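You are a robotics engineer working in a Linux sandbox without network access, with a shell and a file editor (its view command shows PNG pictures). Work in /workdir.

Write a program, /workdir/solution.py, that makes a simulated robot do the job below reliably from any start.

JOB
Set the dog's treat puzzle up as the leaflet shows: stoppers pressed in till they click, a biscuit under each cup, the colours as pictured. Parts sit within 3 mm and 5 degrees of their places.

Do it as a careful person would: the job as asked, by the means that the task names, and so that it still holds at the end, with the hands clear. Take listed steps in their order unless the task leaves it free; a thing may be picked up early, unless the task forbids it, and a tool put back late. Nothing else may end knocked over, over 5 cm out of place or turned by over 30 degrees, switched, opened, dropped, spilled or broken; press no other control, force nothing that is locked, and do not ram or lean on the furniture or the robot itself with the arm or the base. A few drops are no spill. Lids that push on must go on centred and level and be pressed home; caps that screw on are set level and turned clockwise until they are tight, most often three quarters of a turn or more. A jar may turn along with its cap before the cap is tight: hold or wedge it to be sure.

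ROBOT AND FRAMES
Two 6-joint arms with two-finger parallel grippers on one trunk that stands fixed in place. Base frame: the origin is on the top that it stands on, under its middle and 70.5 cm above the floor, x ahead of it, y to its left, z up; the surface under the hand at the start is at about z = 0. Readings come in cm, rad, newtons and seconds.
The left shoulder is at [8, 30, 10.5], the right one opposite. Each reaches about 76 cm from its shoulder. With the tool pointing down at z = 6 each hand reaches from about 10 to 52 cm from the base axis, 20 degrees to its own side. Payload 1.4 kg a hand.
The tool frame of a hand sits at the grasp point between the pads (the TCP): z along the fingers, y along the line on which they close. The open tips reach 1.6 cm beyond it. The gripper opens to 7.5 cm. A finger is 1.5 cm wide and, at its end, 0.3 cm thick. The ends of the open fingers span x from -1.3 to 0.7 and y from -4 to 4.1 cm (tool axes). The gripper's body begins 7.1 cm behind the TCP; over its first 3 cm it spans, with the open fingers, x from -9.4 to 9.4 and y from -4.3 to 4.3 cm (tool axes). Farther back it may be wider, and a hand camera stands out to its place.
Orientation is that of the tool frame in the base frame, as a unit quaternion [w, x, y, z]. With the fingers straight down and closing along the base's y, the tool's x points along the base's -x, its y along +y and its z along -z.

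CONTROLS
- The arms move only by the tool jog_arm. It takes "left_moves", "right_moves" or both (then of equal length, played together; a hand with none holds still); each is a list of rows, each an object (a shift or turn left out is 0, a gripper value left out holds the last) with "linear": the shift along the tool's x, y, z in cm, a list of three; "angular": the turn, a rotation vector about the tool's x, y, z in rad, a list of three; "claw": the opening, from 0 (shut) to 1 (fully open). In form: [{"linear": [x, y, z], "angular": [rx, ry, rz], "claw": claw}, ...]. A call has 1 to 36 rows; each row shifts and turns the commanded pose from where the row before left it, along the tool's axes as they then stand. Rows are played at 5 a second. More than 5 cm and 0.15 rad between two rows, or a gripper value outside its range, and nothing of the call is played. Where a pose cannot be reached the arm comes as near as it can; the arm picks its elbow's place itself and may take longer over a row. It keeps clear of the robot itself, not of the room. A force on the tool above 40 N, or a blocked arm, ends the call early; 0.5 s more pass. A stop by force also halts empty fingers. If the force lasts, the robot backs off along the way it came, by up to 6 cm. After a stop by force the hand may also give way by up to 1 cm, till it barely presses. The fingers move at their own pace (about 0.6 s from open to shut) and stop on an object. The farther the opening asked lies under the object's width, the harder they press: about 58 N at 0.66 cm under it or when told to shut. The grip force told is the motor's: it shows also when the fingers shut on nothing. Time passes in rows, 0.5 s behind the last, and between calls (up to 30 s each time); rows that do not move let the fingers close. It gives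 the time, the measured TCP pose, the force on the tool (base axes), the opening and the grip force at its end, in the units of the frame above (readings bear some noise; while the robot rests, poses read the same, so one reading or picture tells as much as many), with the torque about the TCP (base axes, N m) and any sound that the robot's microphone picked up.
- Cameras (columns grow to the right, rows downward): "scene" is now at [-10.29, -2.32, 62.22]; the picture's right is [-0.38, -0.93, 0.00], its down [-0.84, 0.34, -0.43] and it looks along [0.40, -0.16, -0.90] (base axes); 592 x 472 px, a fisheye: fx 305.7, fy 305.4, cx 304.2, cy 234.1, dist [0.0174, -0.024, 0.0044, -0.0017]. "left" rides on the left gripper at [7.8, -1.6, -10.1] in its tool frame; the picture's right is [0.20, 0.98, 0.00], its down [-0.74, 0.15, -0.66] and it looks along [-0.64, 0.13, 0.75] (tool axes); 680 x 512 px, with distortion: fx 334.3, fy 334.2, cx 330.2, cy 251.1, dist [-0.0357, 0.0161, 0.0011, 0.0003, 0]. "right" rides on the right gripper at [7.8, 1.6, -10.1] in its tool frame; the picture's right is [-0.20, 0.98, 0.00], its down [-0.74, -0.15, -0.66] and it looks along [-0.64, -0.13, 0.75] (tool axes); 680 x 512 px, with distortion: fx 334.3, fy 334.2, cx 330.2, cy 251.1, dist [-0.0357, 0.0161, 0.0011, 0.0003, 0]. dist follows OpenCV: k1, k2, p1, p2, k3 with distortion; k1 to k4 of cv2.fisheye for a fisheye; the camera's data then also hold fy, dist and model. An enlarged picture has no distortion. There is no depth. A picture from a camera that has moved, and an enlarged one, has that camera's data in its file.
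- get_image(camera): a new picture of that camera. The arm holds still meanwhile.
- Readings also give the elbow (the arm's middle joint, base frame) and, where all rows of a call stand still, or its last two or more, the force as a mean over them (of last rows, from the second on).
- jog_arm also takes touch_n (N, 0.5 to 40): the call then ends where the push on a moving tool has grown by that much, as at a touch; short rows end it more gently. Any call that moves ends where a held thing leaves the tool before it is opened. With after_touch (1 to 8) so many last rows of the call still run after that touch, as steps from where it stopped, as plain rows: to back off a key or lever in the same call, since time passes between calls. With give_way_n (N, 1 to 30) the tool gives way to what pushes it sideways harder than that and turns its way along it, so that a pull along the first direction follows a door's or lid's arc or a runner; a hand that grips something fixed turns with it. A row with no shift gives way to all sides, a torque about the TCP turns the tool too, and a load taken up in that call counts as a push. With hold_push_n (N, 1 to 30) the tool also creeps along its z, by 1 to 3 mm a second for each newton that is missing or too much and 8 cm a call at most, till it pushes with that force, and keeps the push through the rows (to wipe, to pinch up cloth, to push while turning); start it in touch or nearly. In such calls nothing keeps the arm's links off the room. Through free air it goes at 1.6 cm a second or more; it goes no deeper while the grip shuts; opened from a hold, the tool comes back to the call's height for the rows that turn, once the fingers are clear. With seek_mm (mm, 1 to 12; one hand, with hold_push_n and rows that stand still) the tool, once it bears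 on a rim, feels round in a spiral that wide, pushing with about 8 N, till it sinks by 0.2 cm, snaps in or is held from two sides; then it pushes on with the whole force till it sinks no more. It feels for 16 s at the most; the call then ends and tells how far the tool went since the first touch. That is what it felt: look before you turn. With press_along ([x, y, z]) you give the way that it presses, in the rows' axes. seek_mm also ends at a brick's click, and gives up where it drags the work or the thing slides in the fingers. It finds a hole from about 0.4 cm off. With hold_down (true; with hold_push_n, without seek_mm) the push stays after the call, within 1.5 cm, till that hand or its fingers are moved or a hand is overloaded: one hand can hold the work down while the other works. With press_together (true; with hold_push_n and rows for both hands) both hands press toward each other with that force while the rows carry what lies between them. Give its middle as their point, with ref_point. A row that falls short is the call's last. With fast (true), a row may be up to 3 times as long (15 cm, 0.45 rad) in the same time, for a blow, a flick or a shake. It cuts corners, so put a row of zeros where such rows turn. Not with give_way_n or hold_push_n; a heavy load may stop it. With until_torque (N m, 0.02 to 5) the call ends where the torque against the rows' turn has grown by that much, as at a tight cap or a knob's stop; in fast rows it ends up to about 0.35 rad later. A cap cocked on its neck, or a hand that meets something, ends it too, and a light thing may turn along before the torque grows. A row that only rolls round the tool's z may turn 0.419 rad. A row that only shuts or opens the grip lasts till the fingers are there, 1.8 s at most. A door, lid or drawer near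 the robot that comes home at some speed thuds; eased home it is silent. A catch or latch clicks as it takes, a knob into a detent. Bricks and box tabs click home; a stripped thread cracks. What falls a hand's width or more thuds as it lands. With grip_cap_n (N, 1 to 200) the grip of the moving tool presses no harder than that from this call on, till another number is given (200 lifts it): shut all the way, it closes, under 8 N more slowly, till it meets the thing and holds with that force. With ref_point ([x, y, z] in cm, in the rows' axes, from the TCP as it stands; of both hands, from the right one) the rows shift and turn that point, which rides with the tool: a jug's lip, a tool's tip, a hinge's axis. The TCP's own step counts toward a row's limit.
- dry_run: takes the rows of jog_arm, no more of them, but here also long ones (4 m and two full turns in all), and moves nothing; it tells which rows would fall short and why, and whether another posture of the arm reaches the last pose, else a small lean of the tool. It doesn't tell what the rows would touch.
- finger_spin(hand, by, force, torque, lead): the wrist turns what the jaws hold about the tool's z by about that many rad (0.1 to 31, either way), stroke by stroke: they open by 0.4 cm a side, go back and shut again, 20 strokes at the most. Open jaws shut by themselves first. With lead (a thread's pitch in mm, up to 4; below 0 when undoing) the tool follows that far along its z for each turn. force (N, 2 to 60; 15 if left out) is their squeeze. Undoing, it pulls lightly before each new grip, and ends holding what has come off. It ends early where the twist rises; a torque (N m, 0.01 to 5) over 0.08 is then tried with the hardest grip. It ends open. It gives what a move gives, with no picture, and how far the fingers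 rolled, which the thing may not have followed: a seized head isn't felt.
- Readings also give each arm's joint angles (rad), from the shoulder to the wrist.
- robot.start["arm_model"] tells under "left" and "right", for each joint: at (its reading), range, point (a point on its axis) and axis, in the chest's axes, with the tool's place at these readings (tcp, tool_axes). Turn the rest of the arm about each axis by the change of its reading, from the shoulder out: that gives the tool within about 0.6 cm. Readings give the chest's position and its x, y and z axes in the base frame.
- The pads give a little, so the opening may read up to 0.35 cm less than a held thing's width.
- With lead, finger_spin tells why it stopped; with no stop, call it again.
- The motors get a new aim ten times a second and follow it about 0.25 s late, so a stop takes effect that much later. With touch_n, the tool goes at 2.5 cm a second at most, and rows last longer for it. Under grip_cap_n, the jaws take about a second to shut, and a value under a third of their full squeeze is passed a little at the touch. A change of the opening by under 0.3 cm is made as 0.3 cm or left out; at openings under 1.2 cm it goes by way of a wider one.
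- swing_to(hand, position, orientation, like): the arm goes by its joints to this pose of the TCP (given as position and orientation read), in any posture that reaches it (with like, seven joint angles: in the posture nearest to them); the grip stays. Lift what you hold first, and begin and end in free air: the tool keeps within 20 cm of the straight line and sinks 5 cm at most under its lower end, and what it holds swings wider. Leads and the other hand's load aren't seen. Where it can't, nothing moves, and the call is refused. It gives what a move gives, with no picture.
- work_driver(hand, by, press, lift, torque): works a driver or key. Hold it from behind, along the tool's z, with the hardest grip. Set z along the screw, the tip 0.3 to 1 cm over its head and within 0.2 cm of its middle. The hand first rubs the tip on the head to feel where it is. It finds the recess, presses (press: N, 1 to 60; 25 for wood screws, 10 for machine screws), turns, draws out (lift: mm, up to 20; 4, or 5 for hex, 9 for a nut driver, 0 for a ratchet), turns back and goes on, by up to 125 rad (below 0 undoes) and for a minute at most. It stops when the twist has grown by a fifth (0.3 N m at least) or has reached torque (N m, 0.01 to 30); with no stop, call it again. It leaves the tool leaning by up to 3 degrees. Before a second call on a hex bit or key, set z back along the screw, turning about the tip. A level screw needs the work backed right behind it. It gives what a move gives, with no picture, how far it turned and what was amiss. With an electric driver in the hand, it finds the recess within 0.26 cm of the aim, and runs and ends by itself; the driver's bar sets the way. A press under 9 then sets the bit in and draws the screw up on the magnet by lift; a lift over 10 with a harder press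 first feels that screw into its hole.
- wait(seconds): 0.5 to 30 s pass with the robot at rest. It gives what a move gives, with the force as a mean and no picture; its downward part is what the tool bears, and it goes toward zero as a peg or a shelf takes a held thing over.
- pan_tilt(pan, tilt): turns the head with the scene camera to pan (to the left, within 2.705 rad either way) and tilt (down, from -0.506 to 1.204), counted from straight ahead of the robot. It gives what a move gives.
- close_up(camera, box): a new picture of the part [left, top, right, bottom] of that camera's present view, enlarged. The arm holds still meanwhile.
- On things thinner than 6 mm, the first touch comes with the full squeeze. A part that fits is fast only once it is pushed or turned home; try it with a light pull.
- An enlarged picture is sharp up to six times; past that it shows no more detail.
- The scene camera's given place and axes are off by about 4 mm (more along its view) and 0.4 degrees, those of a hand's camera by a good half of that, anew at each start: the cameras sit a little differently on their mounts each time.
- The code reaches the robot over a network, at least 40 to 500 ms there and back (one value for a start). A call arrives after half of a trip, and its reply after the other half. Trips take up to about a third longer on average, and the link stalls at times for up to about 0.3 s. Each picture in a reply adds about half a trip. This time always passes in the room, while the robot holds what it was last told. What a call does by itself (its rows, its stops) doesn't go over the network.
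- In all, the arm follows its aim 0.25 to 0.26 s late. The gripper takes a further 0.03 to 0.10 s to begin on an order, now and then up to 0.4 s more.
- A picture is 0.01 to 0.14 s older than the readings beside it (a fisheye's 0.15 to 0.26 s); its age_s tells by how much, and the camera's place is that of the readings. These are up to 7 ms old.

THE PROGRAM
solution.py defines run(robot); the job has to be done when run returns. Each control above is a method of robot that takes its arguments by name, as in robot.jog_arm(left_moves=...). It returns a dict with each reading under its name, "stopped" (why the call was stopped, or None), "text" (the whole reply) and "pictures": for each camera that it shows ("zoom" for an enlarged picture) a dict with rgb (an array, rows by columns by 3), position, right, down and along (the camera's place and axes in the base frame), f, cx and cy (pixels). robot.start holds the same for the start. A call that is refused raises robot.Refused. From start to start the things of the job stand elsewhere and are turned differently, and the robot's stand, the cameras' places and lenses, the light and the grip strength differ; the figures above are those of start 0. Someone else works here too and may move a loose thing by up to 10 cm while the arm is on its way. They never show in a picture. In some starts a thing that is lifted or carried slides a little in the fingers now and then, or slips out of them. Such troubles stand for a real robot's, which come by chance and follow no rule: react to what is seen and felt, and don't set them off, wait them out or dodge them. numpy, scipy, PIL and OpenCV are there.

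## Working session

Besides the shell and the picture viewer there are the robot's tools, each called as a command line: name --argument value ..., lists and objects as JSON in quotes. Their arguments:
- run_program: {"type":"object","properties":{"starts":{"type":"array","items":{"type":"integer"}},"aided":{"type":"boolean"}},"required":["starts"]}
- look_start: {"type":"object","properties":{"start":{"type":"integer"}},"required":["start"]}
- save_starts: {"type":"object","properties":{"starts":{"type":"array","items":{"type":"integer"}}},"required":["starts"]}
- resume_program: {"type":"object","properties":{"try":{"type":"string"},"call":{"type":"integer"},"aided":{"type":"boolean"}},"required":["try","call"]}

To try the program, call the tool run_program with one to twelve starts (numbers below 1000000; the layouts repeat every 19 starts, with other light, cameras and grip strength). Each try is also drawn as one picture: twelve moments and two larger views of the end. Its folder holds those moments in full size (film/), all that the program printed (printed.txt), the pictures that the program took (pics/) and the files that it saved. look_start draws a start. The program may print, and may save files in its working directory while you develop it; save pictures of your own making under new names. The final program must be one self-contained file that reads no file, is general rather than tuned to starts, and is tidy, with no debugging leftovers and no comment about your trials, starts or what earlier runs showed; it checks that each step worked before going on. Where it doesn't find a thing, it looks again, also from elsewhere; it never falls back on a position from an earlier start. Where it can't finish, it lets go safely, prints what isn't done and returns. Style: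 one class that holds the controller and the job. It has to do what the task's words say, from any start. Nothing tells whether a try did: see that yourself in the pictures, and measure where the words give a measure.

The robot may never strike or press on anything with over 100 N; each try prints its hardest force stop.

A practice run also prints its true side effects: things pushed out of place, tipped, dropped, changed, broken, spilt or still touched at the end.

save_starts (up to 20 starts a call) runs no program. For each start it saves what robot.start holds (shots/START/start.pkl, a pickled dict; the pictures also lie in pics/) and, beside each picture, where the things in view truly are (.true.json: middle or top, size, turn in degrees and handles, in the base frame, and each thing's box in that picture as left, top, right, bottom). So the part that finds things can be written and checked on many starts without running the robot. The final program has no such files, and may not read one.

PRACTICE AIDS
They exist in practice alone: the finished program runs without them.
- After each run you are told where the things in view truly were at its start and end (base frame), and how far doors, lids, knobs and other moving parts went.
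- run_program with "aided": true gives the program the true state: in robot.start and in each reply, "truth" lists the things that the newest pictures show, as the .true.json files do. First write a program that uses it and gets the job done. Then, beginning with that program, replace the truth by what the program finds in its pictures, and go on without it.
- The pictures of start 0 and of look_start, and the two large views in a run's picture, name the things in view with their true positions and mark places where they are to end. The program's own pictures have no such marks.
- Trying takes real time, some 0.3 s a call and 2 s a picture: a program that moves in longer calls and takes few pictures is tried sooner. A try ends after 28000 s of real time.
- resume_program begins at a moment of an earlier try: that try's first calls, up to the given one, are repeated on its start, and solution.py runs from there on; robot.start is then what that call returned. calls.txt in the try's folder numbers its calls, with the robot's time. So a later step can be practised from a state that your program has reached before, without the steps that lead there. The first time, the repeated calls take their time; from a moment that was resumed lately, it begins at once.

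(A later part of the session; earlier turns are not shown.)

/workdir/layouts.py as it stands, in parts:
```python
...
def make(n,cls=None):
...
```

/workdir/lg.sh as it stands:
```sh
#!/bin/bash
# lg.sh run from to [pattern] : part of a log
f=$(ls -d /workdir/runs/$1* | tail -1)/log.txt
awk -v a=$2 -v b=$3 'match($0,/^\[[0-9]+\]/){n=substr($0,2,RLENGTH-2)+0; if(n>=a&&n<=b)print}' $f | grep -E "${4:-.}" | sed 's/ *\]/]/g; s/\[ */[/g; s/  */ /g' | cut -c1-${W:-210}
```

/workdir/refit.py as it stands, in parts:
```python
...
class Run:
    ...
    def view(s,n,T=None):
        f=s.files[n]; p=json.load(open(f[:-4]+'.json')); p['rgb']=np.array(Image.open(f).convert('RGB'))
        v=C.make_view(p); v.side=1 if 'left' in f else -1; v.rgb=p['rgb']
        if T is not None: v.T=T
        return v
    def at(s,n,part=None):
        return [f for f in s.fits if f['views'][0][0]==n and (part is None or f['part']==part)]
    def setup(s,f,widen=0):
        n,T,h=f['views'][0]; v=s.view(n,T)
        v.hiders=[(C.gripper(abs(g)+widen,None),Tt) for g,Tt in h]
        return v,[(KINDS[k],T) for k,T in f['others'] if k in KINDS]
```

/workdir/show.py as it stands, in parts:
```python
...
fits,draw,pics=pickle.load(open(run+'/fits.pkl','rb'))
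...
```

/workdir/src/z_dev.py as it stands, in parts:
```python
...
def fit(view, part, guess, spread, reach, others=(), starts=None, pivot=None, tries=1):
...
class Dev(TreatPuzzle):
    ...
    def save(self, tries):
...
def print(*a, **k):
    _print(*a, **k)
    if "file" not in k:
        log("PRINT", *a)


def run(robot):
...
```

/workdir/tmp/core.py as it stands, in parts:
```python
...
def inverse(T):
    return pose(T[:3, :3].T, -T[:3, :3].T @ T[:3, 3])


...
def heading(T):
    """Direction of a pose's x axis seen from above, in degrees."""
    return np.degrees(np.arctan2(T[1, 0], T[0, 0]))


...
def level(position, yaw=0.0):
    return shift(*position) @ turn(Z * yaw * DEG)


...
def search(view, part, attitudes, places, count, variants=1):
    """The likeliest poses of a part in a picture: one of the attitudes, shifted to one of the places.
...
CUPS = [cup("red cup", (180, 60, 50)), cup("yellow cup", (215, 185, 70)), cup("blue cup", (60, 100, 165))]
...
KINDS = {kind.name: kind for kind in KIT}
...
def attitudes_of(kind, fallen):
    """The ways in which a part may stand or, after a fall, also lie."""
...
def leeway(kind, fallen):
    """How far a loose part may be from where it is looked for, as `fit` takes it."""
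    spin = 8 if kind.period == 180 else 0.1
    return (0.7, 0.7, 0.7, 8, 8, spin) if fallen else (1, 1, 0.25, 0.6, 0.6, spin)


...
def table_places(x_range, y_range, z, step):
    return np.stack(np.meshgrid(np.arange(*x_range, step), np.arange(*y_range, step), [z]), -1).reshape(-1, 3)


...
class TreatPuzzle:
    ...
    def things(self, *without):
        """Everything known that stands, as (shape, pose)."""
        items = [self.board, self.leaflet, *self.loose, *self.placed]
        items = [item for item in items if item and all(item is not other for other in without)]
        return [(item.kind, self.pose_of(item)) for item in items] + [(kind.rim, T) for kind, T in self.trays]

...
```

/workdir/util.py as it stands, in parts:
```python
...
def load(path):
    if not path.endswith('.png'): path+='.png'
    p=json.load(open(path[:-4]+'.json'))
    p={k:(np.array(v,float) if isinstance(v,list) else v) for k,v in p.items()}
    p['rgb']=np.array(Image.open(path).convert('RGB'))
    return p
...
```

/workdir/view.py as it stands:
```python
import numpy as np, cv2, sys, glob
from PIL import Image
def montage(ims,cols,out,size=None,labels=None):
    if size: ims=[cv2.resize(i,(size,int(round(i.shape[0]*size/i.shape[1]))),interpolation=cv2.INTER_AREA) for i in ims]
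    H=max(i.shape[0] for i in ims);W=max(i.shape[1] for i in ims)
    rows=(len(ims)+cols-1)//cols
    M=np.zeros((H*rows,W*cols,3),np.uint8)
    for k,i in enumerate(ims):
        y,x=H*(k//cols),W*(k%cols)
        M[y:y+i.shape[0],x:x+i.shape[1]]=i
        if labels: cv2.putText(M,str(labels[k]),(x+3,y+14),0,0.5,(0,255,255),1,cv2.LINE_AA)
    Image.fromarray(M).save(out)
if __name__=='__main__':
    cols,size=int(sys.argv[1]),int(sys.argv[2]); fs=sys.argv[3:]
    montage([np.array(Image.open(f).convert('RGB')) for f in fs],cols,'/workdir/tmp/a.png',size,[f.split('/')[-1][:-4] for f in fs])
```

```bash
cd /workdir && cat show.py; W=170 ./lg.sh 044_start12 38 38 'fit' | head -8; W=170 ./lg.sh 044_start12 242 243 'fit' | head -6;  W=170 ./lg.sh 044_start17 60 61 'fit' | head -6; W=170 ./lg.sh 044_start17 10 14 'fit' | head -50
```

```text
"""show.py run cols size n1 n2 ...  : pictures with the fits drawn in"""
import sys,glob,pickle,numpy as np,cv2
from PIL import Image
from view import montage
run=sorted(glob.glob(f'/workdir/runs/{sys.argv[1]}*'))[-1]
fits,draw,pics=pickle.load(open(run+'/fits.pkl','rb'))
files=dict(zip(pics,sorted((f for f in glob.glob(run+'/pics/*.png') if '/000_' not in f),key=lambda f:int(f.split('/')[-1].split('_')[0]))))
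ims=[];ns=[]
args=sys.argv[4:] or sorted(draw)
for a in args:
    n=int(str(a).split(':')[0]); box=[int(x) for x in str(a).split(':')[1].split(',')] if ':' in str(a) else None
    k=files[n]
    im=np.array(Image.open(k).convert('RGB')); sc=1; x0=y0=0
    if box: x0,y0,x1,y1=box; sc=int(sys.argv[3])/(x1-x0); im=cv2.resize(im[y0:y1,x0:x1],None,fx=sc,fy=sc,interpolation=cv2.INTER_CUBIC)
    for px,o,s in draw.get(n,[]):
        if s<float(__import__('os').environ.get('MIN',0)): continue
        for u,kk in zip((px-[x0,y0]+.5)*sc-.5,o):
            if abs(u).max()<3000: cv2.circle(im,(int(round(u[0]*16)),int(round(u[1]*16))),11,((0,255,0) if s>.42 else (255,0,255)) if kk else (0,90,255),-1,cv2.LINE_AA,4)
    ims.append(im);ns.append(n)
montage(ims,int(sys.argv[2]),'/workdir/tmp/a.png',int(sys.argv[3]),ns)
[38] fit upright share 0.42 sight 1.00 col 0.85 at [35.23 -34.87 0.06] yaw 3.6 tilt 0.6 d [-0.09 -0.12 -0.25 -0.64 0.02 0.57]
[38] fit upright share 0.42 sight 1.00 col 0.85 at [35.23 -34.87 0.05] yaw 3.6 tilt 0.6 d [0.82 0.01 -0.15 -0.6 0.06 3.64]
[38] fit upright share 0.62 sight 0.39 col 0.00 at [35.34 -42.35 0.2] yaw 3.7 tilt 0.8 d [-0.63 0.33 -0. -0.21 0.73 -6.34]
[38] fit upright share 0.30 sight 0.22 col 0.46 at [37.32 -42.95 0.13] yaw -4.0 tilt 0.1 d [-0.21 -0.27 -0.07 -0.09 0.09 6.04]
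[38] fit upright share 0.49 sight 0.42 col 0.49 at [35.46 -42.81 0.22] yaw -9.9 tilt 0.6 d [0.28 -0.51 0.02 -0.62 0.14 0.14]
[38] fit upright share 0.34 sight 1.00 col 0.77 at [35.6 -34.89 1.14] yaw 5.3 tilt 1.0 d [-1.15 -0.39 0.94 -0.99 -0.32 -4.73]
[38] fit upright share 0.38 sight 0.55 col 0.41 at [36.86 -43.5 0.] yaw -71.2 tilt 0.7 d [-0.28 -0.03 -0.2 -0.75 0.02 -1.18]
[38] fit upright share 0.44 sight 0.44 col 0.41 at [37.95 -43.06 0.17] yaw -35.1 tilt 0.8 d [-0.36 0.41 -0.03 -0.44 0.64 4.94]
[243] fit bottle share 0.52 sight 1.00 col 0.19 at [24.96 -36.55 7.02] yaw 3.2 tilt 1.7 d [-0.05 -0.3 -0.32 -0.86 1.51 0.66]
[243] fit bottle share 0.40 sight 1.00 col 0.16 at [24.96 -36.55 7.] yaw -9.1 tilt 1.6 d [0.47 0.6 0.14 -1.43 0.78 0.88]
[14] fit upright share 0.54 sight 1.00 col 0.97 at [31.86 -27.86 0.2] yaw 0.3 tilt 0.0 d [-0.27 0.31 -0. 0.03 0.02 0.29]
[14] fit upright share 0.55 sight 1.00 col 0.90 at [31.8 -35.35 0.29] yaw 0.1 tilt 0.0 d [-0.33 0.23 0.09 -0. -0.01 0.07]
[14] fit upright share 0.51 sight 1.00 col 0.88 at [32.21 -43.23 0.02] yaw 0.7 tilt 0.9 d [0.08 -0.24 -0.18 -0.61 -0.7 0.68]
[14] fit upright share 0.31 sight 1.00 col 0.98 at [32.28 -27.3 0.23] yaw -23.0 tilt 0.4 d [0.15 0.09 0.03 -0.26 -0.36 -3.04]
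[14] fit upright share 0.31 sight 1.00 col 0.89 at [32.09 -35.83 0.02] yaw 14.0 tilt 0.3 d [-0.04 0.14 -0.18 -0.17 -0.3 -6.02]
[14] fit upright share 0.55 sight 1.00 col 0.98 at [31.9 -28.03 0.31] yaw 0.3 tilt 0.1 d [-0.23 0.14 0.11 -0.02 0.05 0.35]
[14] fit upright share 0.35 sight 1.00 col 0.98 at [30.61 -27.29 0.06] yaw -64.4 tilt 0.3 d [0.43 -0.29 -0.14 -0.25 -0.2 5.62]
[14] fit upright share 0.32 sight 1.00 col 0.98 at [32.59 -27.35 0.11] yaw -31.5 tilt 0.5 d [0.46 0.04 -0.09 -0.21 -0.47 -1.45]
[14] fit upright share 0.31 sight 1.00 col 0.97 at [32.02 -28.42 0.1] yaw 14.0 tilt 0.2 d [-0.11 -0.64 -0.1 -0.05 0.16 -5.99]
[14] fit upright share 0.30 sight 1.00 col 0.97 at [29.96 -26.77 0.22] yaw -3.4 tilt 0.2 d [0.95 -0.55 0.02 -0.18 -0.07 -3.44]
[14] fit bottle share 0.74 sight 1.00 col 0.93 at [21.45 -28.89 7.29] yaw -0.2 tilt 0.8 d [-0.15 0.06 0.43 -0.5 -0.59 -0.2]
[14] fit bottle share 0.54 sight 1.00 col 0.93 at [21.48 -28.91 7.24] yaw 19.0 tilt 0.7 d [-0.12 0.04 0.38 -0.46 -0.52 -1.04]
[14] fit bottle share 0.54 sight 1.00 col 0.93 at [21.47 -28.91 7.25] yaw 51.3 tilt 0.7 d [-0.13 0.04 0.39 -0.47 -0.52 1.33]
[14] fit bottle share 0.36 sight 1.00 col 0.73 at [21.69 -41.5 6.92] yaw 0.4 tilt 0.5 d [0.09 -0.07 0.06 -0.44 -0.31 0.37]
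[14] fit bottle share 0.58 sight 0.26 col 0.00 at [34.16 -44.93 6.83] yaw 49.2 tilt 0.1 d [-0.31 0.4 -0.03 0.12 -0.05 -0.79]
[14] fit bottle share 0.66 sight 0.19 col 0.00 at [34.99 -45.79 6.83] yaw 32.1 tilt 0.1 d [-0.26 0.32 -0.03 0.1 -0.04 2.12]
[14] fit bottle share 0.63 sight 0.22 col 0.00 at [35.03 -45.76 6.84] yaw 70.0 tilt 0.2 d [-0.22 0.35 -0.02 0.15 -0.14 -0.]
[14] fit bottle share 0.44 sight 0.50 col 0.00 at [36.45 -38.8 6.84] yaw 29.7 tilt 0.1 d [-0.36 -0.1 -0.02 0.09 0.12 -0.28]
[14] fit bottle share 0.47 sight 0.45 col 0.00 at [36.38 -38.74 6.69] yaw 82.3 tilt 0.3 d [-0.82 0.35 -0.17 -0.01 0.27 2.3]
[14] fit bottle share 0.73 sight 0.71 col 0.92 at [21.57 -29.07 7.28] yaw -0.1 tilt 0.8 d [-0.42 0.27 0.42 -0.58 -0.51 -0.09]
[14] fit bottle share 0.56 sight 0.74 col 0.92 at [21.59 -29.09 7.24] yaw 22.5 tilt 0.8 d [-0.4 0.25 0.38 -0.6 -0.47 2.45]
[14] fit bottle share 0.55 sight 0.69 col 0.91 at [21.58 -29.08 7.27] yaw -21.0 tilt 0.8 d [-0.41 0.26 0.41 -0.59 -0.51 -0.97]
[14] fit bottle share 0.37 sight 0.35 col 0.00 at [34.35 -29.95 6.86] yaw 70.0 tilt 0.1 d [-0.9 0.17 -0. -0.07 0.03 -0.02]
[14] fit bottle share 0.52 sight 0.42 col 0.00 at [36.68 -31.36 6.83] yaw 59.6 tilt 0.1 d [-0.52 -0.07 -0.03 0.08 0.07 -0.38]
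[14] fit bottle share 0.36 sight 0.43 col 0.00 at [34.03 -29.75 6.78] yaw -97.2 tilt 0.1 d [-0.44 -0.02 -0.08 0.11 0.08 -7.25]
[14] fit bottle share 0.34 sight 0.67 col 0.00 at [37.04 -31.59 6.71] yaw -78.6 tilt 0.4 d [-0.16 -0.3 -0.15 0.2 0.29 1.4]
[14] fit stopper share 0.73 sight 1.00 col 0.95 at [17.18 19.84 0.29] yaw 0.0 tilt 0.1 d [-0.13 0.04 0.09 0.04 0.09 -0.]
[14] fit stopper share 0.72 sight 1.00 col 0.94 at [24.27 16.94 0.24] yaw 0.0 tilt 0.2 d [-0.06 -0.13 0.04 0.03 0.16 -0.]
[14] fit biscuit share 0.56 sight 1.00 col 0.96 at [19.37 27.39 0.14] yaw 0.0 tilt 0.1 d [-0.28 -0.21 -0.06 -0.07 -0.09 0.]
[14] fit biscuit share 0.54 sight 1.00 col 0.95 at [20.03 39.79 0.21] yaw 0.0 tilt 0.0 d [-0.01 -0.29 0.01 -0.04 -0.02 -0.]
[14] fit biscuit share 0.56 sight 1.00 col 0.96 at [19.71 33.61 0.16] yaw -0.0 tilt 0.1 d [0.06 -0.23 -0.04 0.02 -0.06 -0.]
[14] fit biscuit share 0.45 sight 0.30 col 0.00 at [31.89 -43.68 0.21] yaw -0.0 tilt 0.0 d [0.15 0.09 0.01 -0. 0.01 -0.]
[14] fit red cup share 0.55 sight 1.00 col 0.97 at [30.88 30.07 0.44] yaw 0.0 tilt 0.4 d [-0.47 -0.26 0.24 0.41 0.08 0.]
[14] fit yellow cup share 0.60 sight 1.00 col 0.99 at [30.34 21.7 0.62] yaw -0.0 tilt 0.3 d [-0.62 -0.05 0.42 0.06 -0.33 -0.]
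[14] fit blue cup share 0.52 sight 1.00 col 0.94 at [31.31 38.35 0.42] yaw 0.0 tilt 0.6 d [-0.43 -0.17 0.22 0.3 0.57 0.]
[14] fit tray with the rack share 0.34 sight 0.85 col 0.84 at [24.75 27.88 -0.1] yaw -4.3 tilt 0.4 d [-0.05 -0.12 -0.1 -0.09 0.34 1.75]
[14] fit plain tray share 0.42 sight 1.00 col 0.85 at [24.51 27.8 0.14] yaw -2.6 tilt 0.2 d [-0.29 -0.2 0.14 -0.08 0.21 -0.56]
[14] fit plain tray share 0.42 sight 0.72 col 0.43 at [26.1 -35.18 0.03] yaw 0.2 tilt 0.4 d [-0.3 0.02 0.03 0.18 -0.33 -1.82]
```

```bash
cd /workdir && cat > tmp/raw.py <<'E'
import sys; sys.path.insert(0,'/workdir')
from refit import *
from view import montage
ims=[];ns=[]
for a in sys.argv[3:]:
    r,n=a.split(':'); R=Run(r); n=max(k for k in R.files if k<=int(n)); ims.append(np.array(Image.open(R.files[n]).convert('RGB'))); ns.append(f'{r[-7:]}:{n}')
montage(ims,int(sys.argv[1]),'/workdir/tmp/a.png',int(sys.argv[2]),ns)
E
python3 tmp/raw.py 3 560 044_start12:38 044_start12:243 044_start12:12 044_start17:61 044_start17:12 044_start17:14
```

```text
(no output)
```

View /workdir/tmp/a.png

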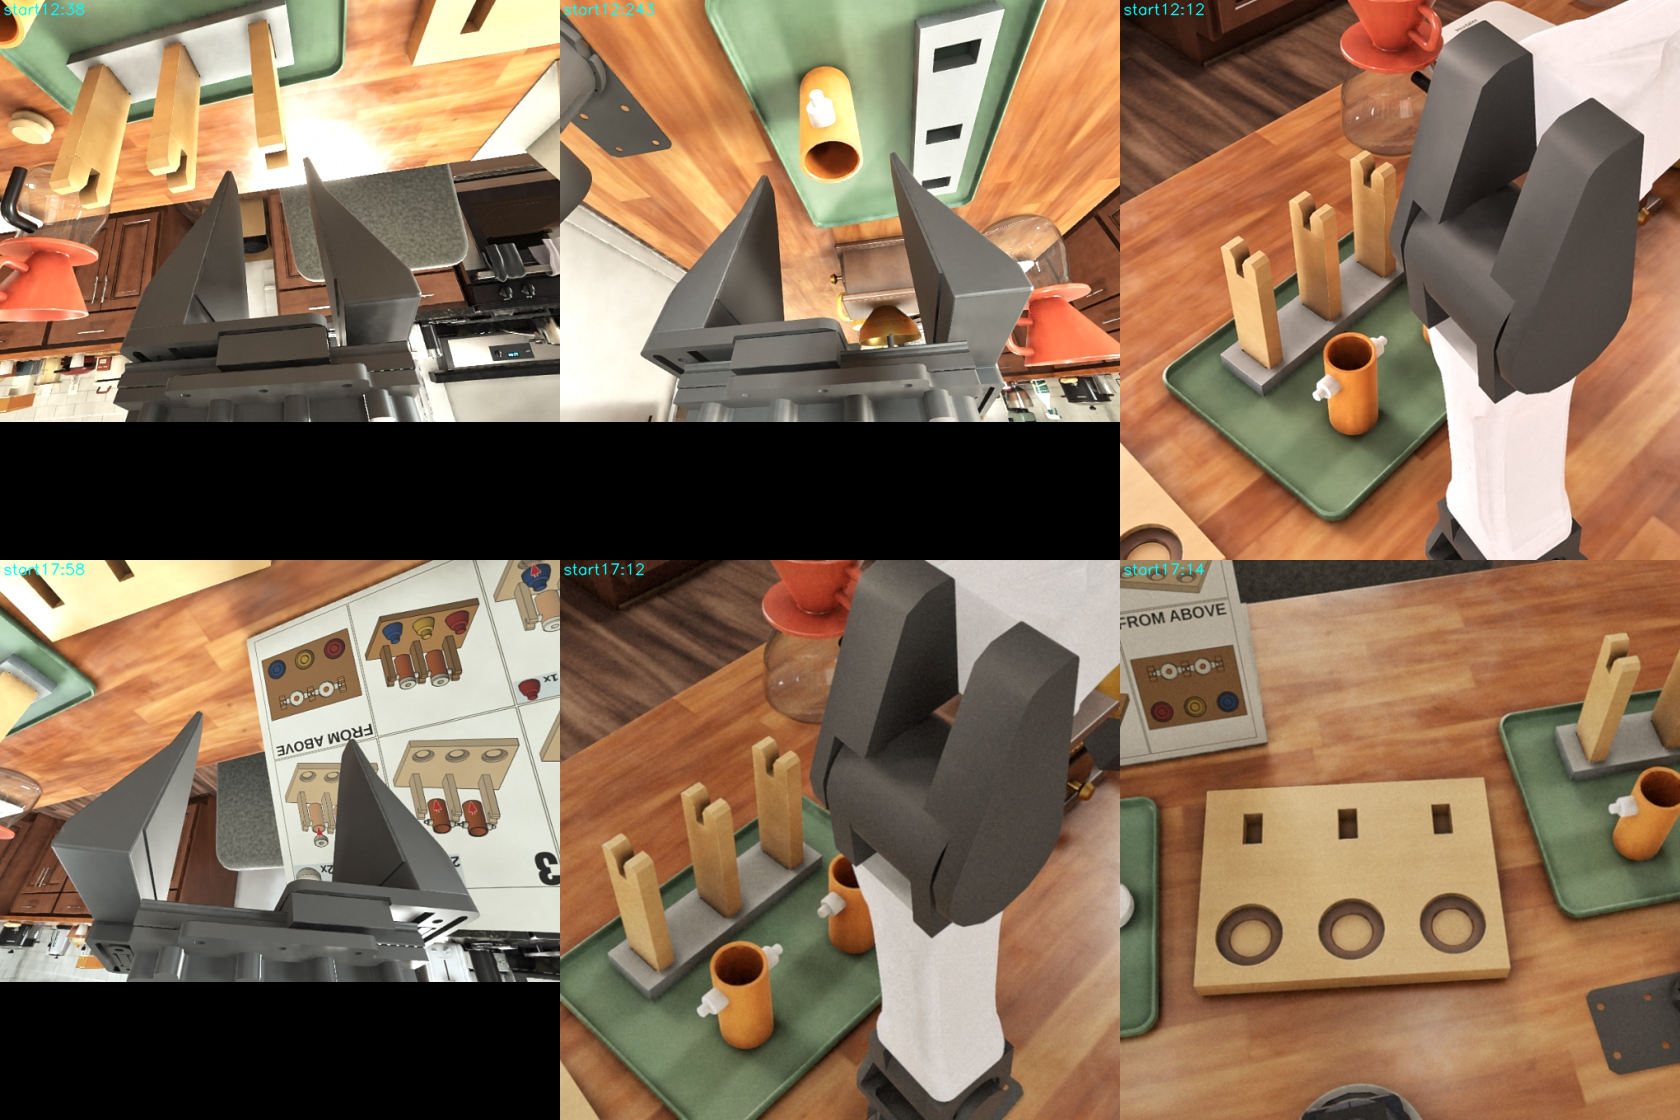

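```bash
cd /workdir && grep -n -A14 "def use\|def park" tmp/src_043/d_job.py | head -50; W=170 ./lg.sh 044_start12 66 78 'fit upright' | awk '$5>0.4' | head -30; MIN=0.42 python3 show.py 044_start12 3 560 68 72 137 2>&1 | tail -1; python3 - <<'E'
import pickle
f,d,p=pickle.load(open('/workdir/runs/044_start12/fits.pkl','rb')); print([k for k in p if 60<k<140])
f,d,p=pickle.load(open('/workdir/runs/044_start17/fits.pkl','rb')); print([k for k in p if 50<k<210])
E
```

```text
125:    def park(self, arm):
126-        if not arm.parked:
127-            yaw = 70 * arm.side
128-            self.travel(arm, tool_pose(carry(level(arm.points[0] * [1, 1, 0], yaw), (23, 0, 22)), yaw, 24))
129-            arm.parked = True
130-
131:    def use(self, arm):
132-        """Gets the other arms out of this one's way; with None, all arms out of the head's view."""
133-        for other in self.arms:
134-            if other is not arm:
135-                self.park(other)
136-
137-    # ------------------------------------------------------------ seeing
138-
139-    def look(self, arm):
140-        view = make_view(self.robot.get_image(camera=arm.name)["pictures"][arm.name])
141-        arm.q = joints_at(arm, view.T @ inverse(arm.read_mount), arm.q - arm.offsets)
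142-        view.T = tool_at(arm) @ arm.mount
143-        view.hiders = [(gripper(arm.gap + (0.7 if arm.held else 0), None), tool_at(arm))]
144-        return view
145-
[68] fit upright share 0.51 sight 1.00 col 0.66 at [35.69 -42.22 0.38] yaw 2.9 tilt 0.2 d [-0. 0. 0. -0.03 0.02 0.1]
[68] fit upright share 0.45 sight 1.00 col 0.70 at [36.04 -49.75 0.38] yaw 3.1 tilt 0.1 d [-0.01 0.01 0.03 -0.1 -0.04 0.13]
[68] fit upright share 0.54 sight 0.74 col 0.92 at [23.38 3.88 2.33] yaw -1.2 tilt 1.6 d [-0.17 0.07 -0.07 1.36 0.84 -1.22]
[68] fit upright share 0.47 sight 0.65 col 0.92 at [38.26 3.49 4.65] yaw 80.7 tilt 90.2 d [0.21 0.44 0.25 1.36 -0.24 1.69]
[68] fit upright share 0.56 sight 0.22 col 0.00 at [36.2 -49.78 0.17] yaw 2.3 tilt 0.6 d [-0.22 0.23 -0.03 0.61 0.04 2.32]
[68] fit upright share 0.46 sight 0.51 col 0.53 at [35.59 -48.14 2.13] yaw 5.3 tilt 89.6 d [-0.1 -0. -0.07 0.06 -0.61 -0.13]
[68] fit upright share 0.52 sight 1.00 col 0.80 at [35.34 -34.76 0.34] yaw 3.0 tilt 0.2 d [0.09 0.04 0.14 -0.1 -0.15 3.05]
[68] fit upright share 0.53 sight 0.29 col 0.00 at [48.43 -59.62 2.66] yaw -111.6 tilt 90.8 d [0.13 -0.54 0.46 -1.99 0.78 -0.45]
[68] fit upright share 0.74 sight 0.23 col 0.00 at [36.38 -50.67 1.37] yaw 50.1 tilt 91.1 d [-0.1 -0.2 0.37 2.28 -0.54 0.55]
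[68] fit upright share 0.44 sight 1.00 col 0.92 at [37.67 3.41 4.5] yaw 88.8 tilt 90.0 d [0.01 0.36 0.1 6.38 -0.23 1.74]
[68] fit upright share 0.45 sight 0.59 col 0.92 at [39.1 2.21 3.48] yaw -91.8 tilt 94.0 d [-0.12 0.33 0.28 -0.63 -4. 1.25]
[68] fit upright share 0.49 sight 1.00 col 0.93 at [23.23 3.73 4.5] yaw 85.7 tilt 89.7 d [-0.24 0.17 0.1 6.46 -0.48 -0.17]
[68] fit upright share 0.41 sight 0.76 col 0.92 at [21.22 3.78 3.09] yaw 6.9 tilt 83.3 d [0.09 0.23 -1.31 0.87 -6.68 -1.07]
[72] fit upright share 0.54 sight 1.00 col 0.87 at [22.59 3.96 2.95] yaw -1.2 tilt 2.1 d [-0.78 0.08 0.63 -0.04 -2.48 0.]
[62, 64, 66, 68, 70, 72, 75, 85, 87, 89, 91, 93, 95, 97, 102, 110, 112, 114, 116, 118, 120, 122, 127, 129, 131, 133, 135, 137, 139]
[51, 53, 58, 62, 67, 69, 71, 73, 75, 77, 79, 81, 85, 87, 89, 92, 94, 99, 104, 109, 111, 113, 115, 117, 119, 121, 123, 127, 129, 131, 134, 136, 141, 145, 150, 152, 154, 156, 158, 160, 162, 164, 168, 170, 172, 175, 177, 182, 187, 189, 195, 197, 199, 201, 203, 205, 207, 209]
```

```bash
cd /workdir && MIN=0.42 python3 show.py 044_start12 3 560 68 72 75 && cp tmp/a.png tmp/a1.png && MIN=0.4 python3 show.py 044_start17 3 560 62 182 187 && python3 -c "
from PIL import Image
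a,b=Image.open('tmp/a1.png'),Image.open('tmp/a.png'); c=Image.new('RGB',(a.width,a.height+b.height)); c.paste(a,(0,0)); c.paste(b,(0,a.height)); c.save('tmp/a.png')"; W=170 ./lg.sh 044_start17 62 62 'fit' | head -4
```

```text
[62] fit upright share 0.40 sight 1.00 col 0.89 at [31.7 -28.37 0.16] yaw 0.4 tilt 0.6 d [-0.19 -0.34 -0.16 -0.54 -0.2 0.08]
[62] fit upright share 0.56 sight 0.45 col 0.00 at [31.74 -36.09 0.21] yaw 1.1 tilt 0.8 d [-0.03 -0.13 0.01 -0.82 -0.16 1.08]
[62] fit upright share 0.41 sight 1.00 col 0.89 at [31.71 -28.37 0.15] yaw 0.4 tilt 0.6 d [0.33 -0.21 -0.05 -0.56 -0.13 0.43]
[62] fit upright share 0.47 sight 0.42 col 0.00 at [31.68 -35.81 0.04] yaw 14.0 tilt 0.5 d [-0.48 0.54 -0.16 -0.46 0.27 -6.04]
```

View /workdir/tmp/a.png

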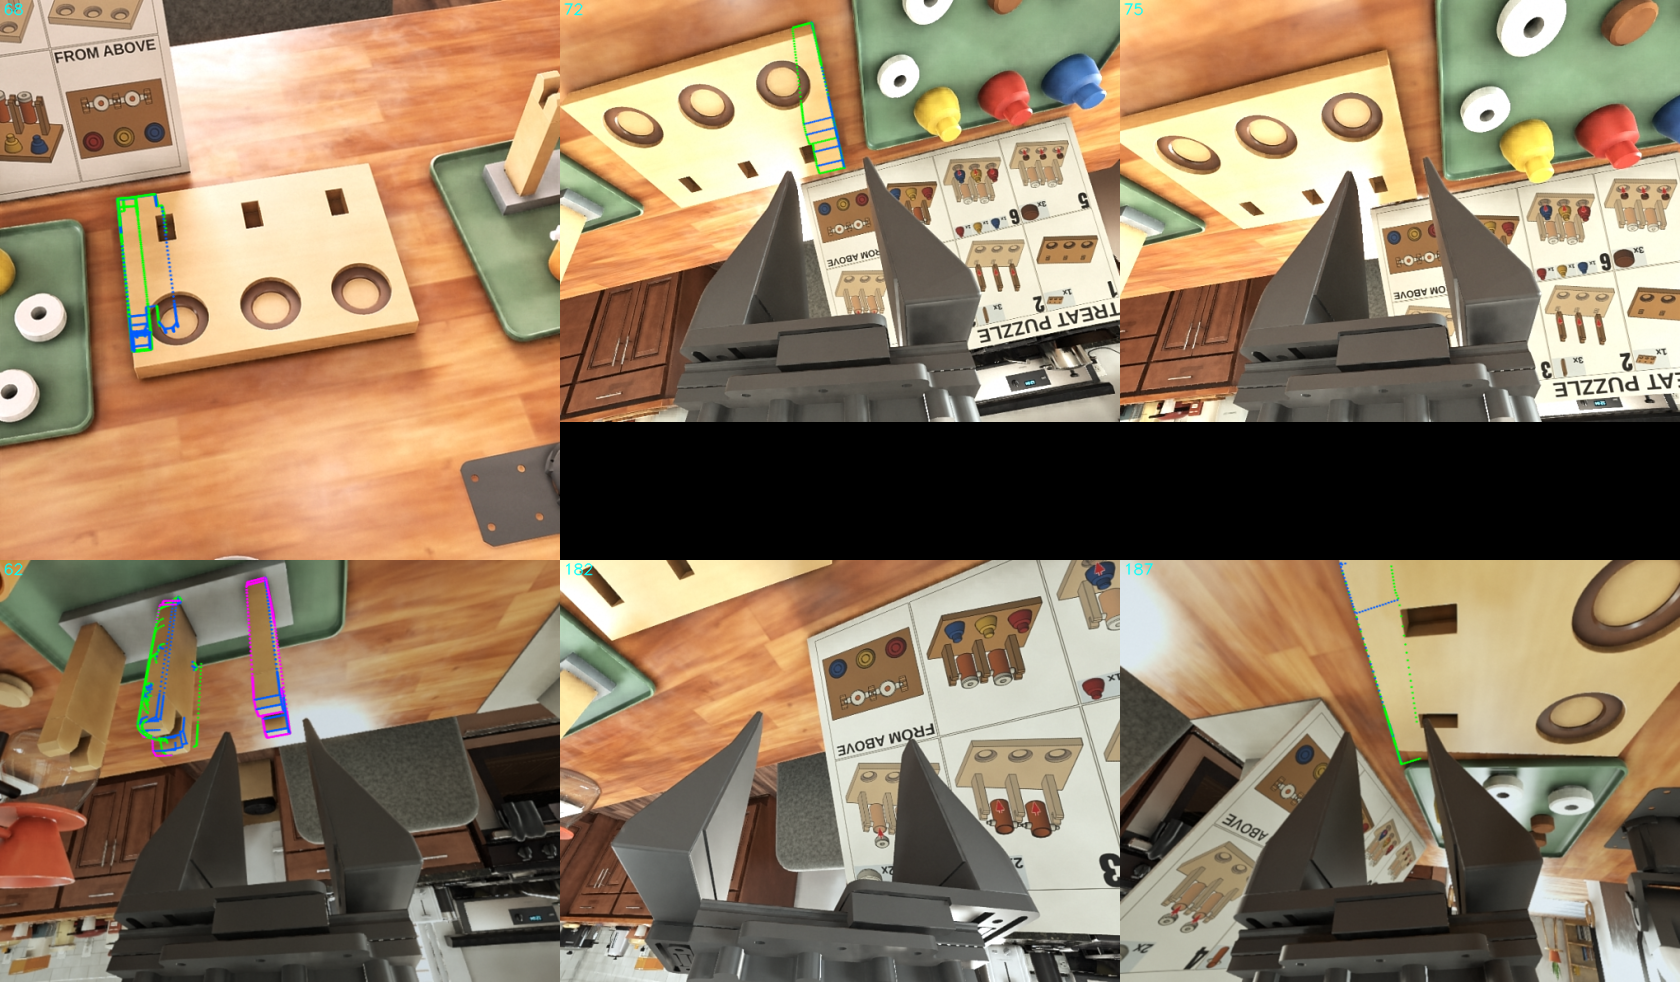

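```bash
cd /workdir && grep -nE "PRINT|stopped|blocked|PLAN" runs/043_start17/log.txt | sed 's/ *\]/]/g; s/\[ */[/g; s/  */ /g' | cut -c1-230 | tail -22; python3 - <<'E'
import pickle
R=pickle.load(open('/workdir/runs/043_start17/replies.pkl','rb'))
for n,name,kw,r in R:
    if r.get('stopped') and 'force' not in r['stopped']: print(n,name,r['stopped'],r['right_position'],r['right_elbow'],r['left_position'],r['left_elbow'])
R=pickle.load(open('/workdir/runs/044_start17/replies.pkl','rb'))
n,name,kw,r=R[10]; print(name,r['right_position'],r['right_elbow'],r['left_position'],r['left_elbow'])
E
W=150 ./lg.sh 044_start12 290 337 'MEASURE|OFFSET|SLID|PLAN' | head -24;  W=150 ./lg.sh 044_start12 455 545 'STEP|PLAN|KNOWN|PRINT|jog.*claw|left the' | head -30
```

```text
181:[112] PLAN bottle [21.43 -28.86 7.32] right yaw 90 lean 15 1.5s
209:[132] jog right 8 {'touch_n': 6} t 343.4 P [27.54, 1.29, 16.75] F [-0.7, -0.7, -0.8] gap 4.1 22.5 stopped in row 8 (right hand): the force on the tool changed by as much as was asked; the commanded KEY:stopped in row 8 (right 
231:[141] PLAN bottle [21.16 -41.91 7.12] right yaw -90 lean 16 0.5s
265:[163] PLAN stopper [24.27 16.93 0.34] right yaw 75 lean 22 1.4s
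283:[178] PRINT Setback: the bottle is not where it was
309:[207] PRINT Setback: the bottle is not where it was
358:[248] PLAN stopper [17.17 19.85 0.4] right yaw 75 lean 22 0.8s
401:[276] PLAN biscuit [19.33 27.36 0.31] right yaw 75 lean 29 1.0s
424:[294] PRINT Setback: the board is not where it was
467:[331] PLAN biscuit [19.7 33.6 0.26] left yaw 75 lean 15 1.3s
474:[335] PLAN biscuit [19.29 40.25 0.33] left yaw 75 lean 15 1.0s
510:[358] PRINT Setback: no biscuit is to be seen
520:[366] PLAN biscuit [16.6 24.2 0.28] right yaw 60 lean 22 1.2s
525:[370] PRINT Setback: the right arm was stopped on its way
534:[377] PLAN biscuit [16.62 24.21 0.25] right yaw 60 lean 22 1.1s
539:[381] PRINT Setback: the right arm was stopped on its way
548:[388] PLAN biscuit [16.6 24.19 0.27] right yaw 60 lean 22 1.3s
553:[392] PRINT Setback: the right arm was stopped on its way
562:[399] PLAN biscuit [16.62 24.21 0.25] right yaw 60 lean 22 1.2s
567:[403] PRINT Setback: the right arm was stopped on its way
582:[403] PRINT ~~~~~~~~~~~~~~^^^^^^^^^^^^
587:[403] PRINT calls 403 real 1617 s, cpu 200 s
pan_tilt [0.67, -58.61, 24.04] [6.19, -28.9, 36.7] [0.79, 58.51, 23.91] [6.2, 28.81, 36.69]
[298] MEASURE bottle off [-0.27 -0.35 15.5 -19.46 -10.02 172.12] grip [-0.07 -0. 0.01 -0.12 0.74 0.16]
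[300] MEASURE bottle off [-0.08 0.25 4.74 0.07 -0.4 2.11] grip [-0.07 0. -0. -0.15 0.53 -0.76]
[300] OFFSET 0.27 4.74 [-0.08 0.25 4.74 0.07 -0.4 2.11]
[302] MEASURE bottle off [-0. 0.1 3.6 -0.47 0.07 0.65] grip [-0.05 -0.01 0.1 -0.34 1.16 -0.83]
[302] OFFSET 0.10 3.60 [-0. 0.1 3.6 -0.47 0.07 0.65]
[303] OFFSET 0.12 3.21 [0.1 0.06 3.21 0.08 -0.01 -0.2]
[304] OFFSET 0.09 3.00 [-0.09 -0.02 3. -0.01 0.06 -0.11]
[305] OFFSET 0.07 2.98 [-0.06 -0.04 2.98 -0.01 0.08 -0.27]
[306] OFFSET 0.08 2.33 [-0.07 0.05 2.33 0.14 -0.24 -0.31]
[308] MEASURE bottle off [0.04 -0.11 3.9 0.03 -0.44 -2.21] grip [-0.05 0.01 0.12 0.36 1.16 0.81]
[308] OFFSET 0.11 3.90 [0.04 -0.11 3.9 0.03 -0.44 -2.21]
[310] MEASURE bottle off [0.09 -0.04 3.83 -0.16 -0.12 -0.17] grip [-0.06 0.01 0.12 0.33 1.19 0.65]
[310] OFFSET 0.10 3.83 [0.09 -0.04 3.83 -0.16 -0.12 -0.17]
[311] OFFSET 0.11 3.26 [0.02 0.1 3.26 -0.09 0.24 -0.03]
[312] OFFSET 0.05 3.04 [0. 0.05 3.04 0.07 0.19 0.29]
[313] OFFSET 0.29 2.33 [0.19 0.21 2.33 1.25 -1.91 0.42]
[315] MEASURE bottle off [0.26 0.03 3.79 -0.21 -1.93 0.61] grip [-0.08 0.01 0.12 0.38 2.39 0.52]
[315] OFFSET 0.26 3.79 [0.26 0.03 3.79 -0.21 -1.93 0.61]
[317] MEASURE bottle off [-0. 0.15 3.79 -0.22 -0.22 0.3] grip [-0.08 0. 0.12 0.44 2.43 0.69]
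[317] OFFSET 0.15 3.79 [-0. 0.15 3.79 -0.22 -0.22 0.3]
[318] OFFSET 0.06 3.43 [0.01 0.05 3.43 -0.26 0.04 0.05]
[319] OFFSET 0.15 2.75 [0.05 0.14 2.75 0.16 0.47 -0.13]
[320] OFFSET 0.09 2.93 [0.08 -0.05 2.93 0.32 0.14 -0.17]
[321] OFFSET 0.03 2.89 [-0.02 0.03 2.89 0.07 0.07 -0.19]
[479] STEP biscuit [-5. 0. 1.52] tries 1
[479] PRINT Setback: neither arm can take the biscuit
[493] KNOWN missing {} trays [(array([29.31, 23.38]), 178), (array([29.89, -42.33]), -177)]
[493] STEP biscuit [-5. 0. 1.52] tries 2
[493] PRINT Setback: neither arm can take the biscuit
[503] KNOWN missing {} trays [(array([29.31, 23.38]), 178), (array([29.89, -42.33]), -177)]
[503] STEP biscuit [-5. 0. 1.52] tries 3
[503] PRINT Setback: neither arm can take the biscuit
[513] KNOWN missing {} trays [(array([29.31, 23.38]), 178), (array([29.89, -42.33]), -177)]
[513] STEP biscuit [-5. 0. 1.52] tries 4
[513] PRINT Setback: neither arm can take the biscuit
[523] KNOWN missing {} trays [(array([29.31, 23.38]), 178), (array([29.89, -42.33]), -177)]
[523] STEP biscuit [-5. 0. 1.52] tries 5
[523] PRINT Setback: neither arm can take the biscuit
[533] KNOWN missing {} trays [(array([29.31, 23.38]), 178), (array([29.89, -42.33]), -177)]
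[533] STEP biscuit [-5. 0. 1.52] tries 6
[533] PLAN DETOUR biscuit [24.69 29.1 -0.14] left yaw 0 lean 6 3.5s
```

```bash
cd /workdir && W=150 ./lg.sh 044_start12 300 317 'fit' | head -12; W=150 ./lg.sh 044_start12 337 385 'STEP|PLAN|KNOWN|PRINT|MEASURE|OFFSET|CONFIRM bot' | head -30; MIN=0.2 python3 show.py 044_start12 2 800 302:140,0,540,300 310:140,0,540,300
```

```text
[300] fit bottle share 0.32 sight 0.92 col 0.78 at [35.79 -12.04 17.78] yaw -179.0 tilt 0.4 d [0. 0. 0. -0.03 -0. 0.08]
[300] fit board share 0.68 sight 0.39 col 0.71 at [30.96 -8. -0.1] yaw -1.2 tilt 0.2 d [0. -0.07 0.11 -0.18 0.19 -0.4]
[302] fit bottle share 0.34 sight 0.86 col 0.74 at [35.86 -12.19 16.68] yaw 179.4 tilt 0.2 d [-0. -0. 0. 0.04 -0. -0.04]
[302] fit board share 0.68 sight 0.43 col 0.75 at [30.97 -7.98 -0.06] yaw -1.2 tilt 0.2 d [0. 0.02 0.04 0.02 -0.08 0.01]
[308] fit bottle share 0.35 sight 0.86 col 0.77 at [35.86 -12.29 16.95] yaw 176.7 tilt 0.6 d [0. 0. -0. 0.01 -0.01 -0.07]
[308] fit board share 0.67 sight 0.45 col 0.74 at [30.91 -7.9 -0.09] yaw -1.0 tilt 0.2 d [-0.06 0.07 -0.03 -0.03 -0.03 0.24]
[310] fit bottle share 0.36 sight 0.84 col 0.73 at [35.87 -12.24 16.88] yaw 178.8 tilt 0.2 d [0. 0. -0. -0.02 0. -0.05]
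[310] fit board share 0.64 sight 0.43 col 0.78 at [30.86 -7.92 -0.09] yaw -1.0 tilt 0.2 d [-0.05 -0.01 0. 0.01 0.06 0.]
[315] fit bottle share 0.35 sight 0.83 col 0.71 at [35.89 -12.15 16.85] yaw 179.6 tilt 2.0 d [0. 0. -0. -0.01 -0.01 0.01]
[315] fit board share 0.66 sight 0.43 col 0.80 at [30.92 -7.9 -0.08] yaw -1.0 tilt 0.2 d [0.06 0.02 0.02 0.01 -0.04 -0.07]
[317] fit bottle share 0.35 sight 0.86 col 0.74 at [35.68 -12.12 16.87] yaw 179.0 tilt 0.2 d [-0. -0. 0. 0. -0.02 0.04]
[317] fit board share 0.69 sight 0.42 col 0.73 at [30.98 -7.98 -0.06] yaw -1.3 tilt 0.2 d [0.06 -0.08 0.02 -0.01 0.07 -0.24]
[337] PRINT Setback: the bottle does not go in
[350] CONFIRM bottle [-0.09 0.01 0.04 -0.13 -1.19 -0.36] snug 0.52 sight 0.87 gain 0.01
[356] KNOWN missing {} trays [(array([29.28, 23.35]), 178)]
[356] KNOWN bottle [26. -30.89 4.86] axis [-0.02 0.01 1.]
[356] STEP bottle [5. -4.15 13.15] tries 5
[356] PLAN bottle [25.96 -30.86 7.27] right yaw 2 lean 16 0.2s
[370] MEASURE bottle off [-0.37 -0.33 15.2 6.63 -13.85 -3.26] grip [0.03 0. -0.11 -0.32 -0.25 -0.06]
[372] MEASURE bottle off [-0.03 0.31 4.95 0.32 -0.22 0.9] grip [0.03 0. -0.12 -0.18 -0.39 -0.17]
[372] OFFSET 0.31 4.95 [-0.03 0.31 4.95 0.32 -0.22 0.9]
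[374] MEASURE bottle off [-0.13 0.11 3.52 0.11 0.54 0.45] grip [0.01 -0. -0.11 -0.2 -0.58 -0.12]
[374] OFFSET 0.17 3.52 [-0.13 0.11 3.52 0.11 0.54 0.45]
[375] OFFSET 0.06 3.15 [-0. 0.06 3.15 0.48 -0.13 -0.18]
[376] OFFSET 0.07 0.15 [0.07 0. 0.15 -0.25 -0.02 -0.26]
[377] OFFSET 0.02 0.06 [0. 0.02 0.06 -0.09 -0.02 -0.26]
[381] CONFIRM bottle [0.02 -0.17 0.08 1.17 -0.08 -0.23] snug 0.56 sight 0.69 gain 0.01
[381] STEP stopper [5. 4.15 14.34] tries 1
[381] PLAN stopper [29.39 12.42 0.27] left yaw -60 lean 21 1.3s
```

View /workdir/tmp/a.png

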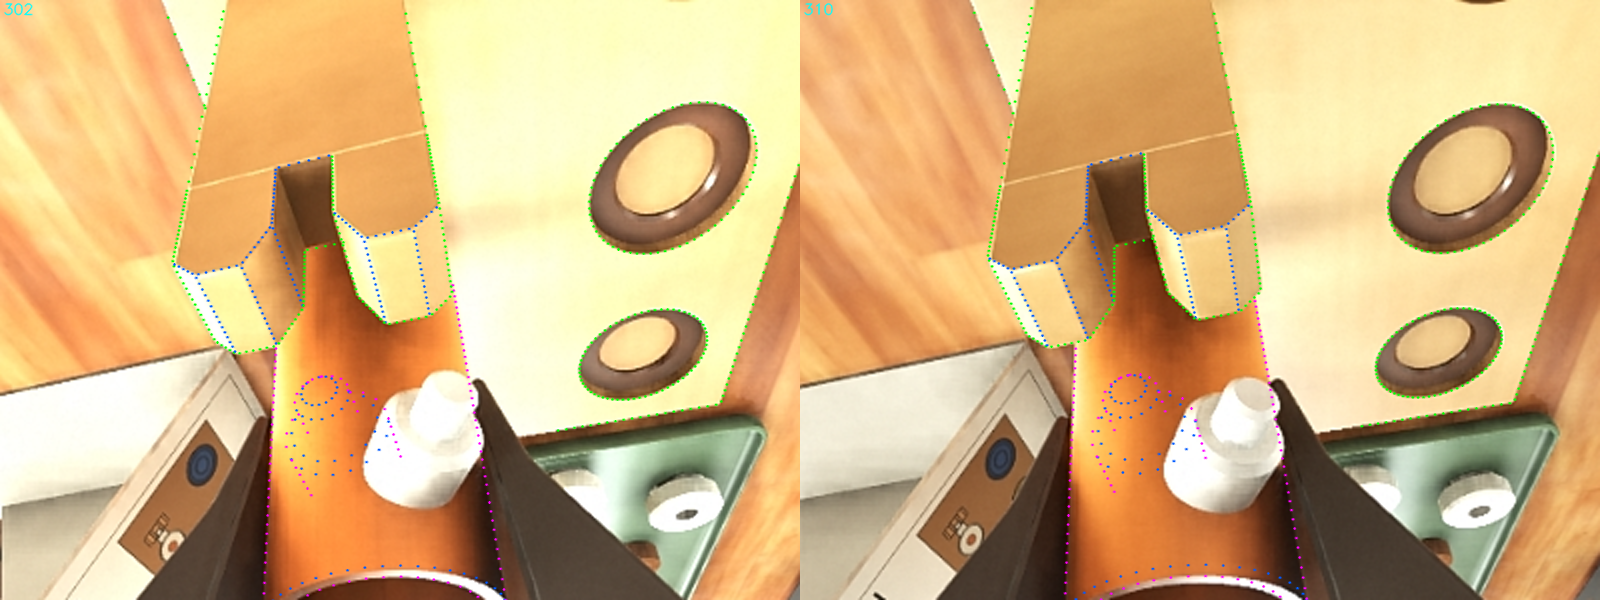

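```bash
cd /workdir && cat > scene.py <<'E'
"""The job's state at a picture of a logged run."""
from layouts import *
def job_at(R,n):
    """state known at the last step begun before call n (or at the first step)"""
    S=pickle.load(open(R.dir+'/states.pkl','rb')); c=max([k for k in S if k<n] or [min(S)]); s=S[c]
    num=int(R.dir.split('start')[-1]); j=make(num%19); true=j.loose; D=s['board']@C.inverse(j.board.T)
    j.trays=[(k,C.level((*(D@T)[:2,3],0),C.heading(D@T))) for k,T in j.trays]
    j.true=[NS(kind=i.kind,T=D@i.T) for i in true]
    j.board=NS(kind=C.BOARD,T=s['board']); j.leaflet=NS(kind=C.LEAFLET,T=s['leaflet'])
    j.steps=[(C.KINDS[k],seat) for k,seat in s['steps']]
    j.loose=[NS(kind=C.KINDS[l[0]],T=l[1],fallen=False) for l in s['loose']]
    idx=[p[0] if isinstance(p,tuple) else p for p in s['placed']]
    j.placed=[NS(kind=j.steps[i][0],seat=j.steps[i][1],hangs=j.steps[i][1]) for i in idx]
    for arm,a in zip(j.arms,s['arms']): vars(arm).update(a)
    j.head_mount=s['head']; j.call=c; j.calls=sorted(S)
    return j
def view_at(R,n):
    f=R.at(n)
    if f: return R.setup(f[0])[0]
    v=R.view(n); S=pickle.load(open(R.dir+'/states.pkl','rb'))
    if 'zoom' in R.files[n]: v.T=v.T@S[min(S)]['head']; return v
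E
cat > tmp/prof.py <<'E'
import sys,time,cProfile,pstats; sys.path.insert(0,'/workdir')
from scene import *
R=Run('043_start12'); print([(n,R.files[n].split('_')[-1]) for n in R.pics if n<45])
j=job_at(R,40); v=view_at(R,12)
for k in C.UPRIGHT,C.BOTTLE,C.STOPPER,C.BISCUIT,C.CUPS[1]:
    t=time.time(); places=C.table_places((6,52),(-66,50),0.2,1.3*k.grain); A=C.attitudes_of(k,True)
    g=C.search(v,k,A,places,15,3); t1=time.time()
    f=[C.fit(v,k,T,C.leeway(k,True),0.75,j.things(),tries=3) for T in g]
    print(k.name,len(A),'search %.1f fit %.1f'%(t1-t,time.time()-t1),len(g))
k=C.UPRIGHT
cProfile.run('C.search(v,k,C.attitudes_of(k,True),places,15,3)','tmp/prof'); pstats.Stats('tmp/prof').sort_stats('tottime').print_stats(6)
E
python3 tmp/prof.py 2>&1 | grep -v '^$' | cut -c1-150; ls runs | sed 's/_start/:/' | tail -42 | tr '\n' ' '
```

```text
[(6, 'zoom.png'), (8, 'zoom.png'), (10, 'zoom.png'), (12, 'zoom.png'), (14, 'zoom.png'), (17, 'left.png'), (19, 'left.png'), (21, 'left.png'), (26, 'r
upright 166 search 21.3 fit 2.6 15
bottle 116 search 18.5 fit 3.2 15
stopper 26 search 1.5 fit 2.1 15
biscuit 25 search 2.9 fit 1.1 15
yellow cup 39 search 2.9 fit 3.1 15
Fri Jan  1 04:01:42 2027    tmp/prof
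         2158946 function calls in 21.465 seconds
   Ordered by: internal time
   List reduced from 162 to 6 due to restriction <6>
   ncalls  tottime  percall  cumtime  percall filename:lineno(function)
   115300    4.141    0.000    4.141    0.000 {method 'reduce' of 'numpy.ufunc' objects}
     7802    3.590    0.000    5.828    0.001 /workdir/tmp/core.py:291(project)
    15438    2.872    0.000    2.872    0.000 {remap}
    11454    2.032    0.000    7.662    0.001 /workdir/tmp/core.py:501(<genexpr>)
    11952    1.762    0.000    1.767    0.000 /workdir/tmp/core.py:55(carry)
        1    1.022    1.022   21.434   21.434 /workdir/tmp/core.py:482(search)
022:4 022:5 023:3 024:3 025:3 026:3 027:3 028:3 029:3 030:3 031:3 032:3 033:3 034:3 035:3 036:3 037:3 038:3 039:5 040:3 040:4 040:6 040:7 040:8 040:9 041:4 042:10 042:11 042:6 042:7 042:8 042:9 043:12 043:13 043:14 043:15 043:16 043:17 043:6 043:8 044:12 044:17 
```

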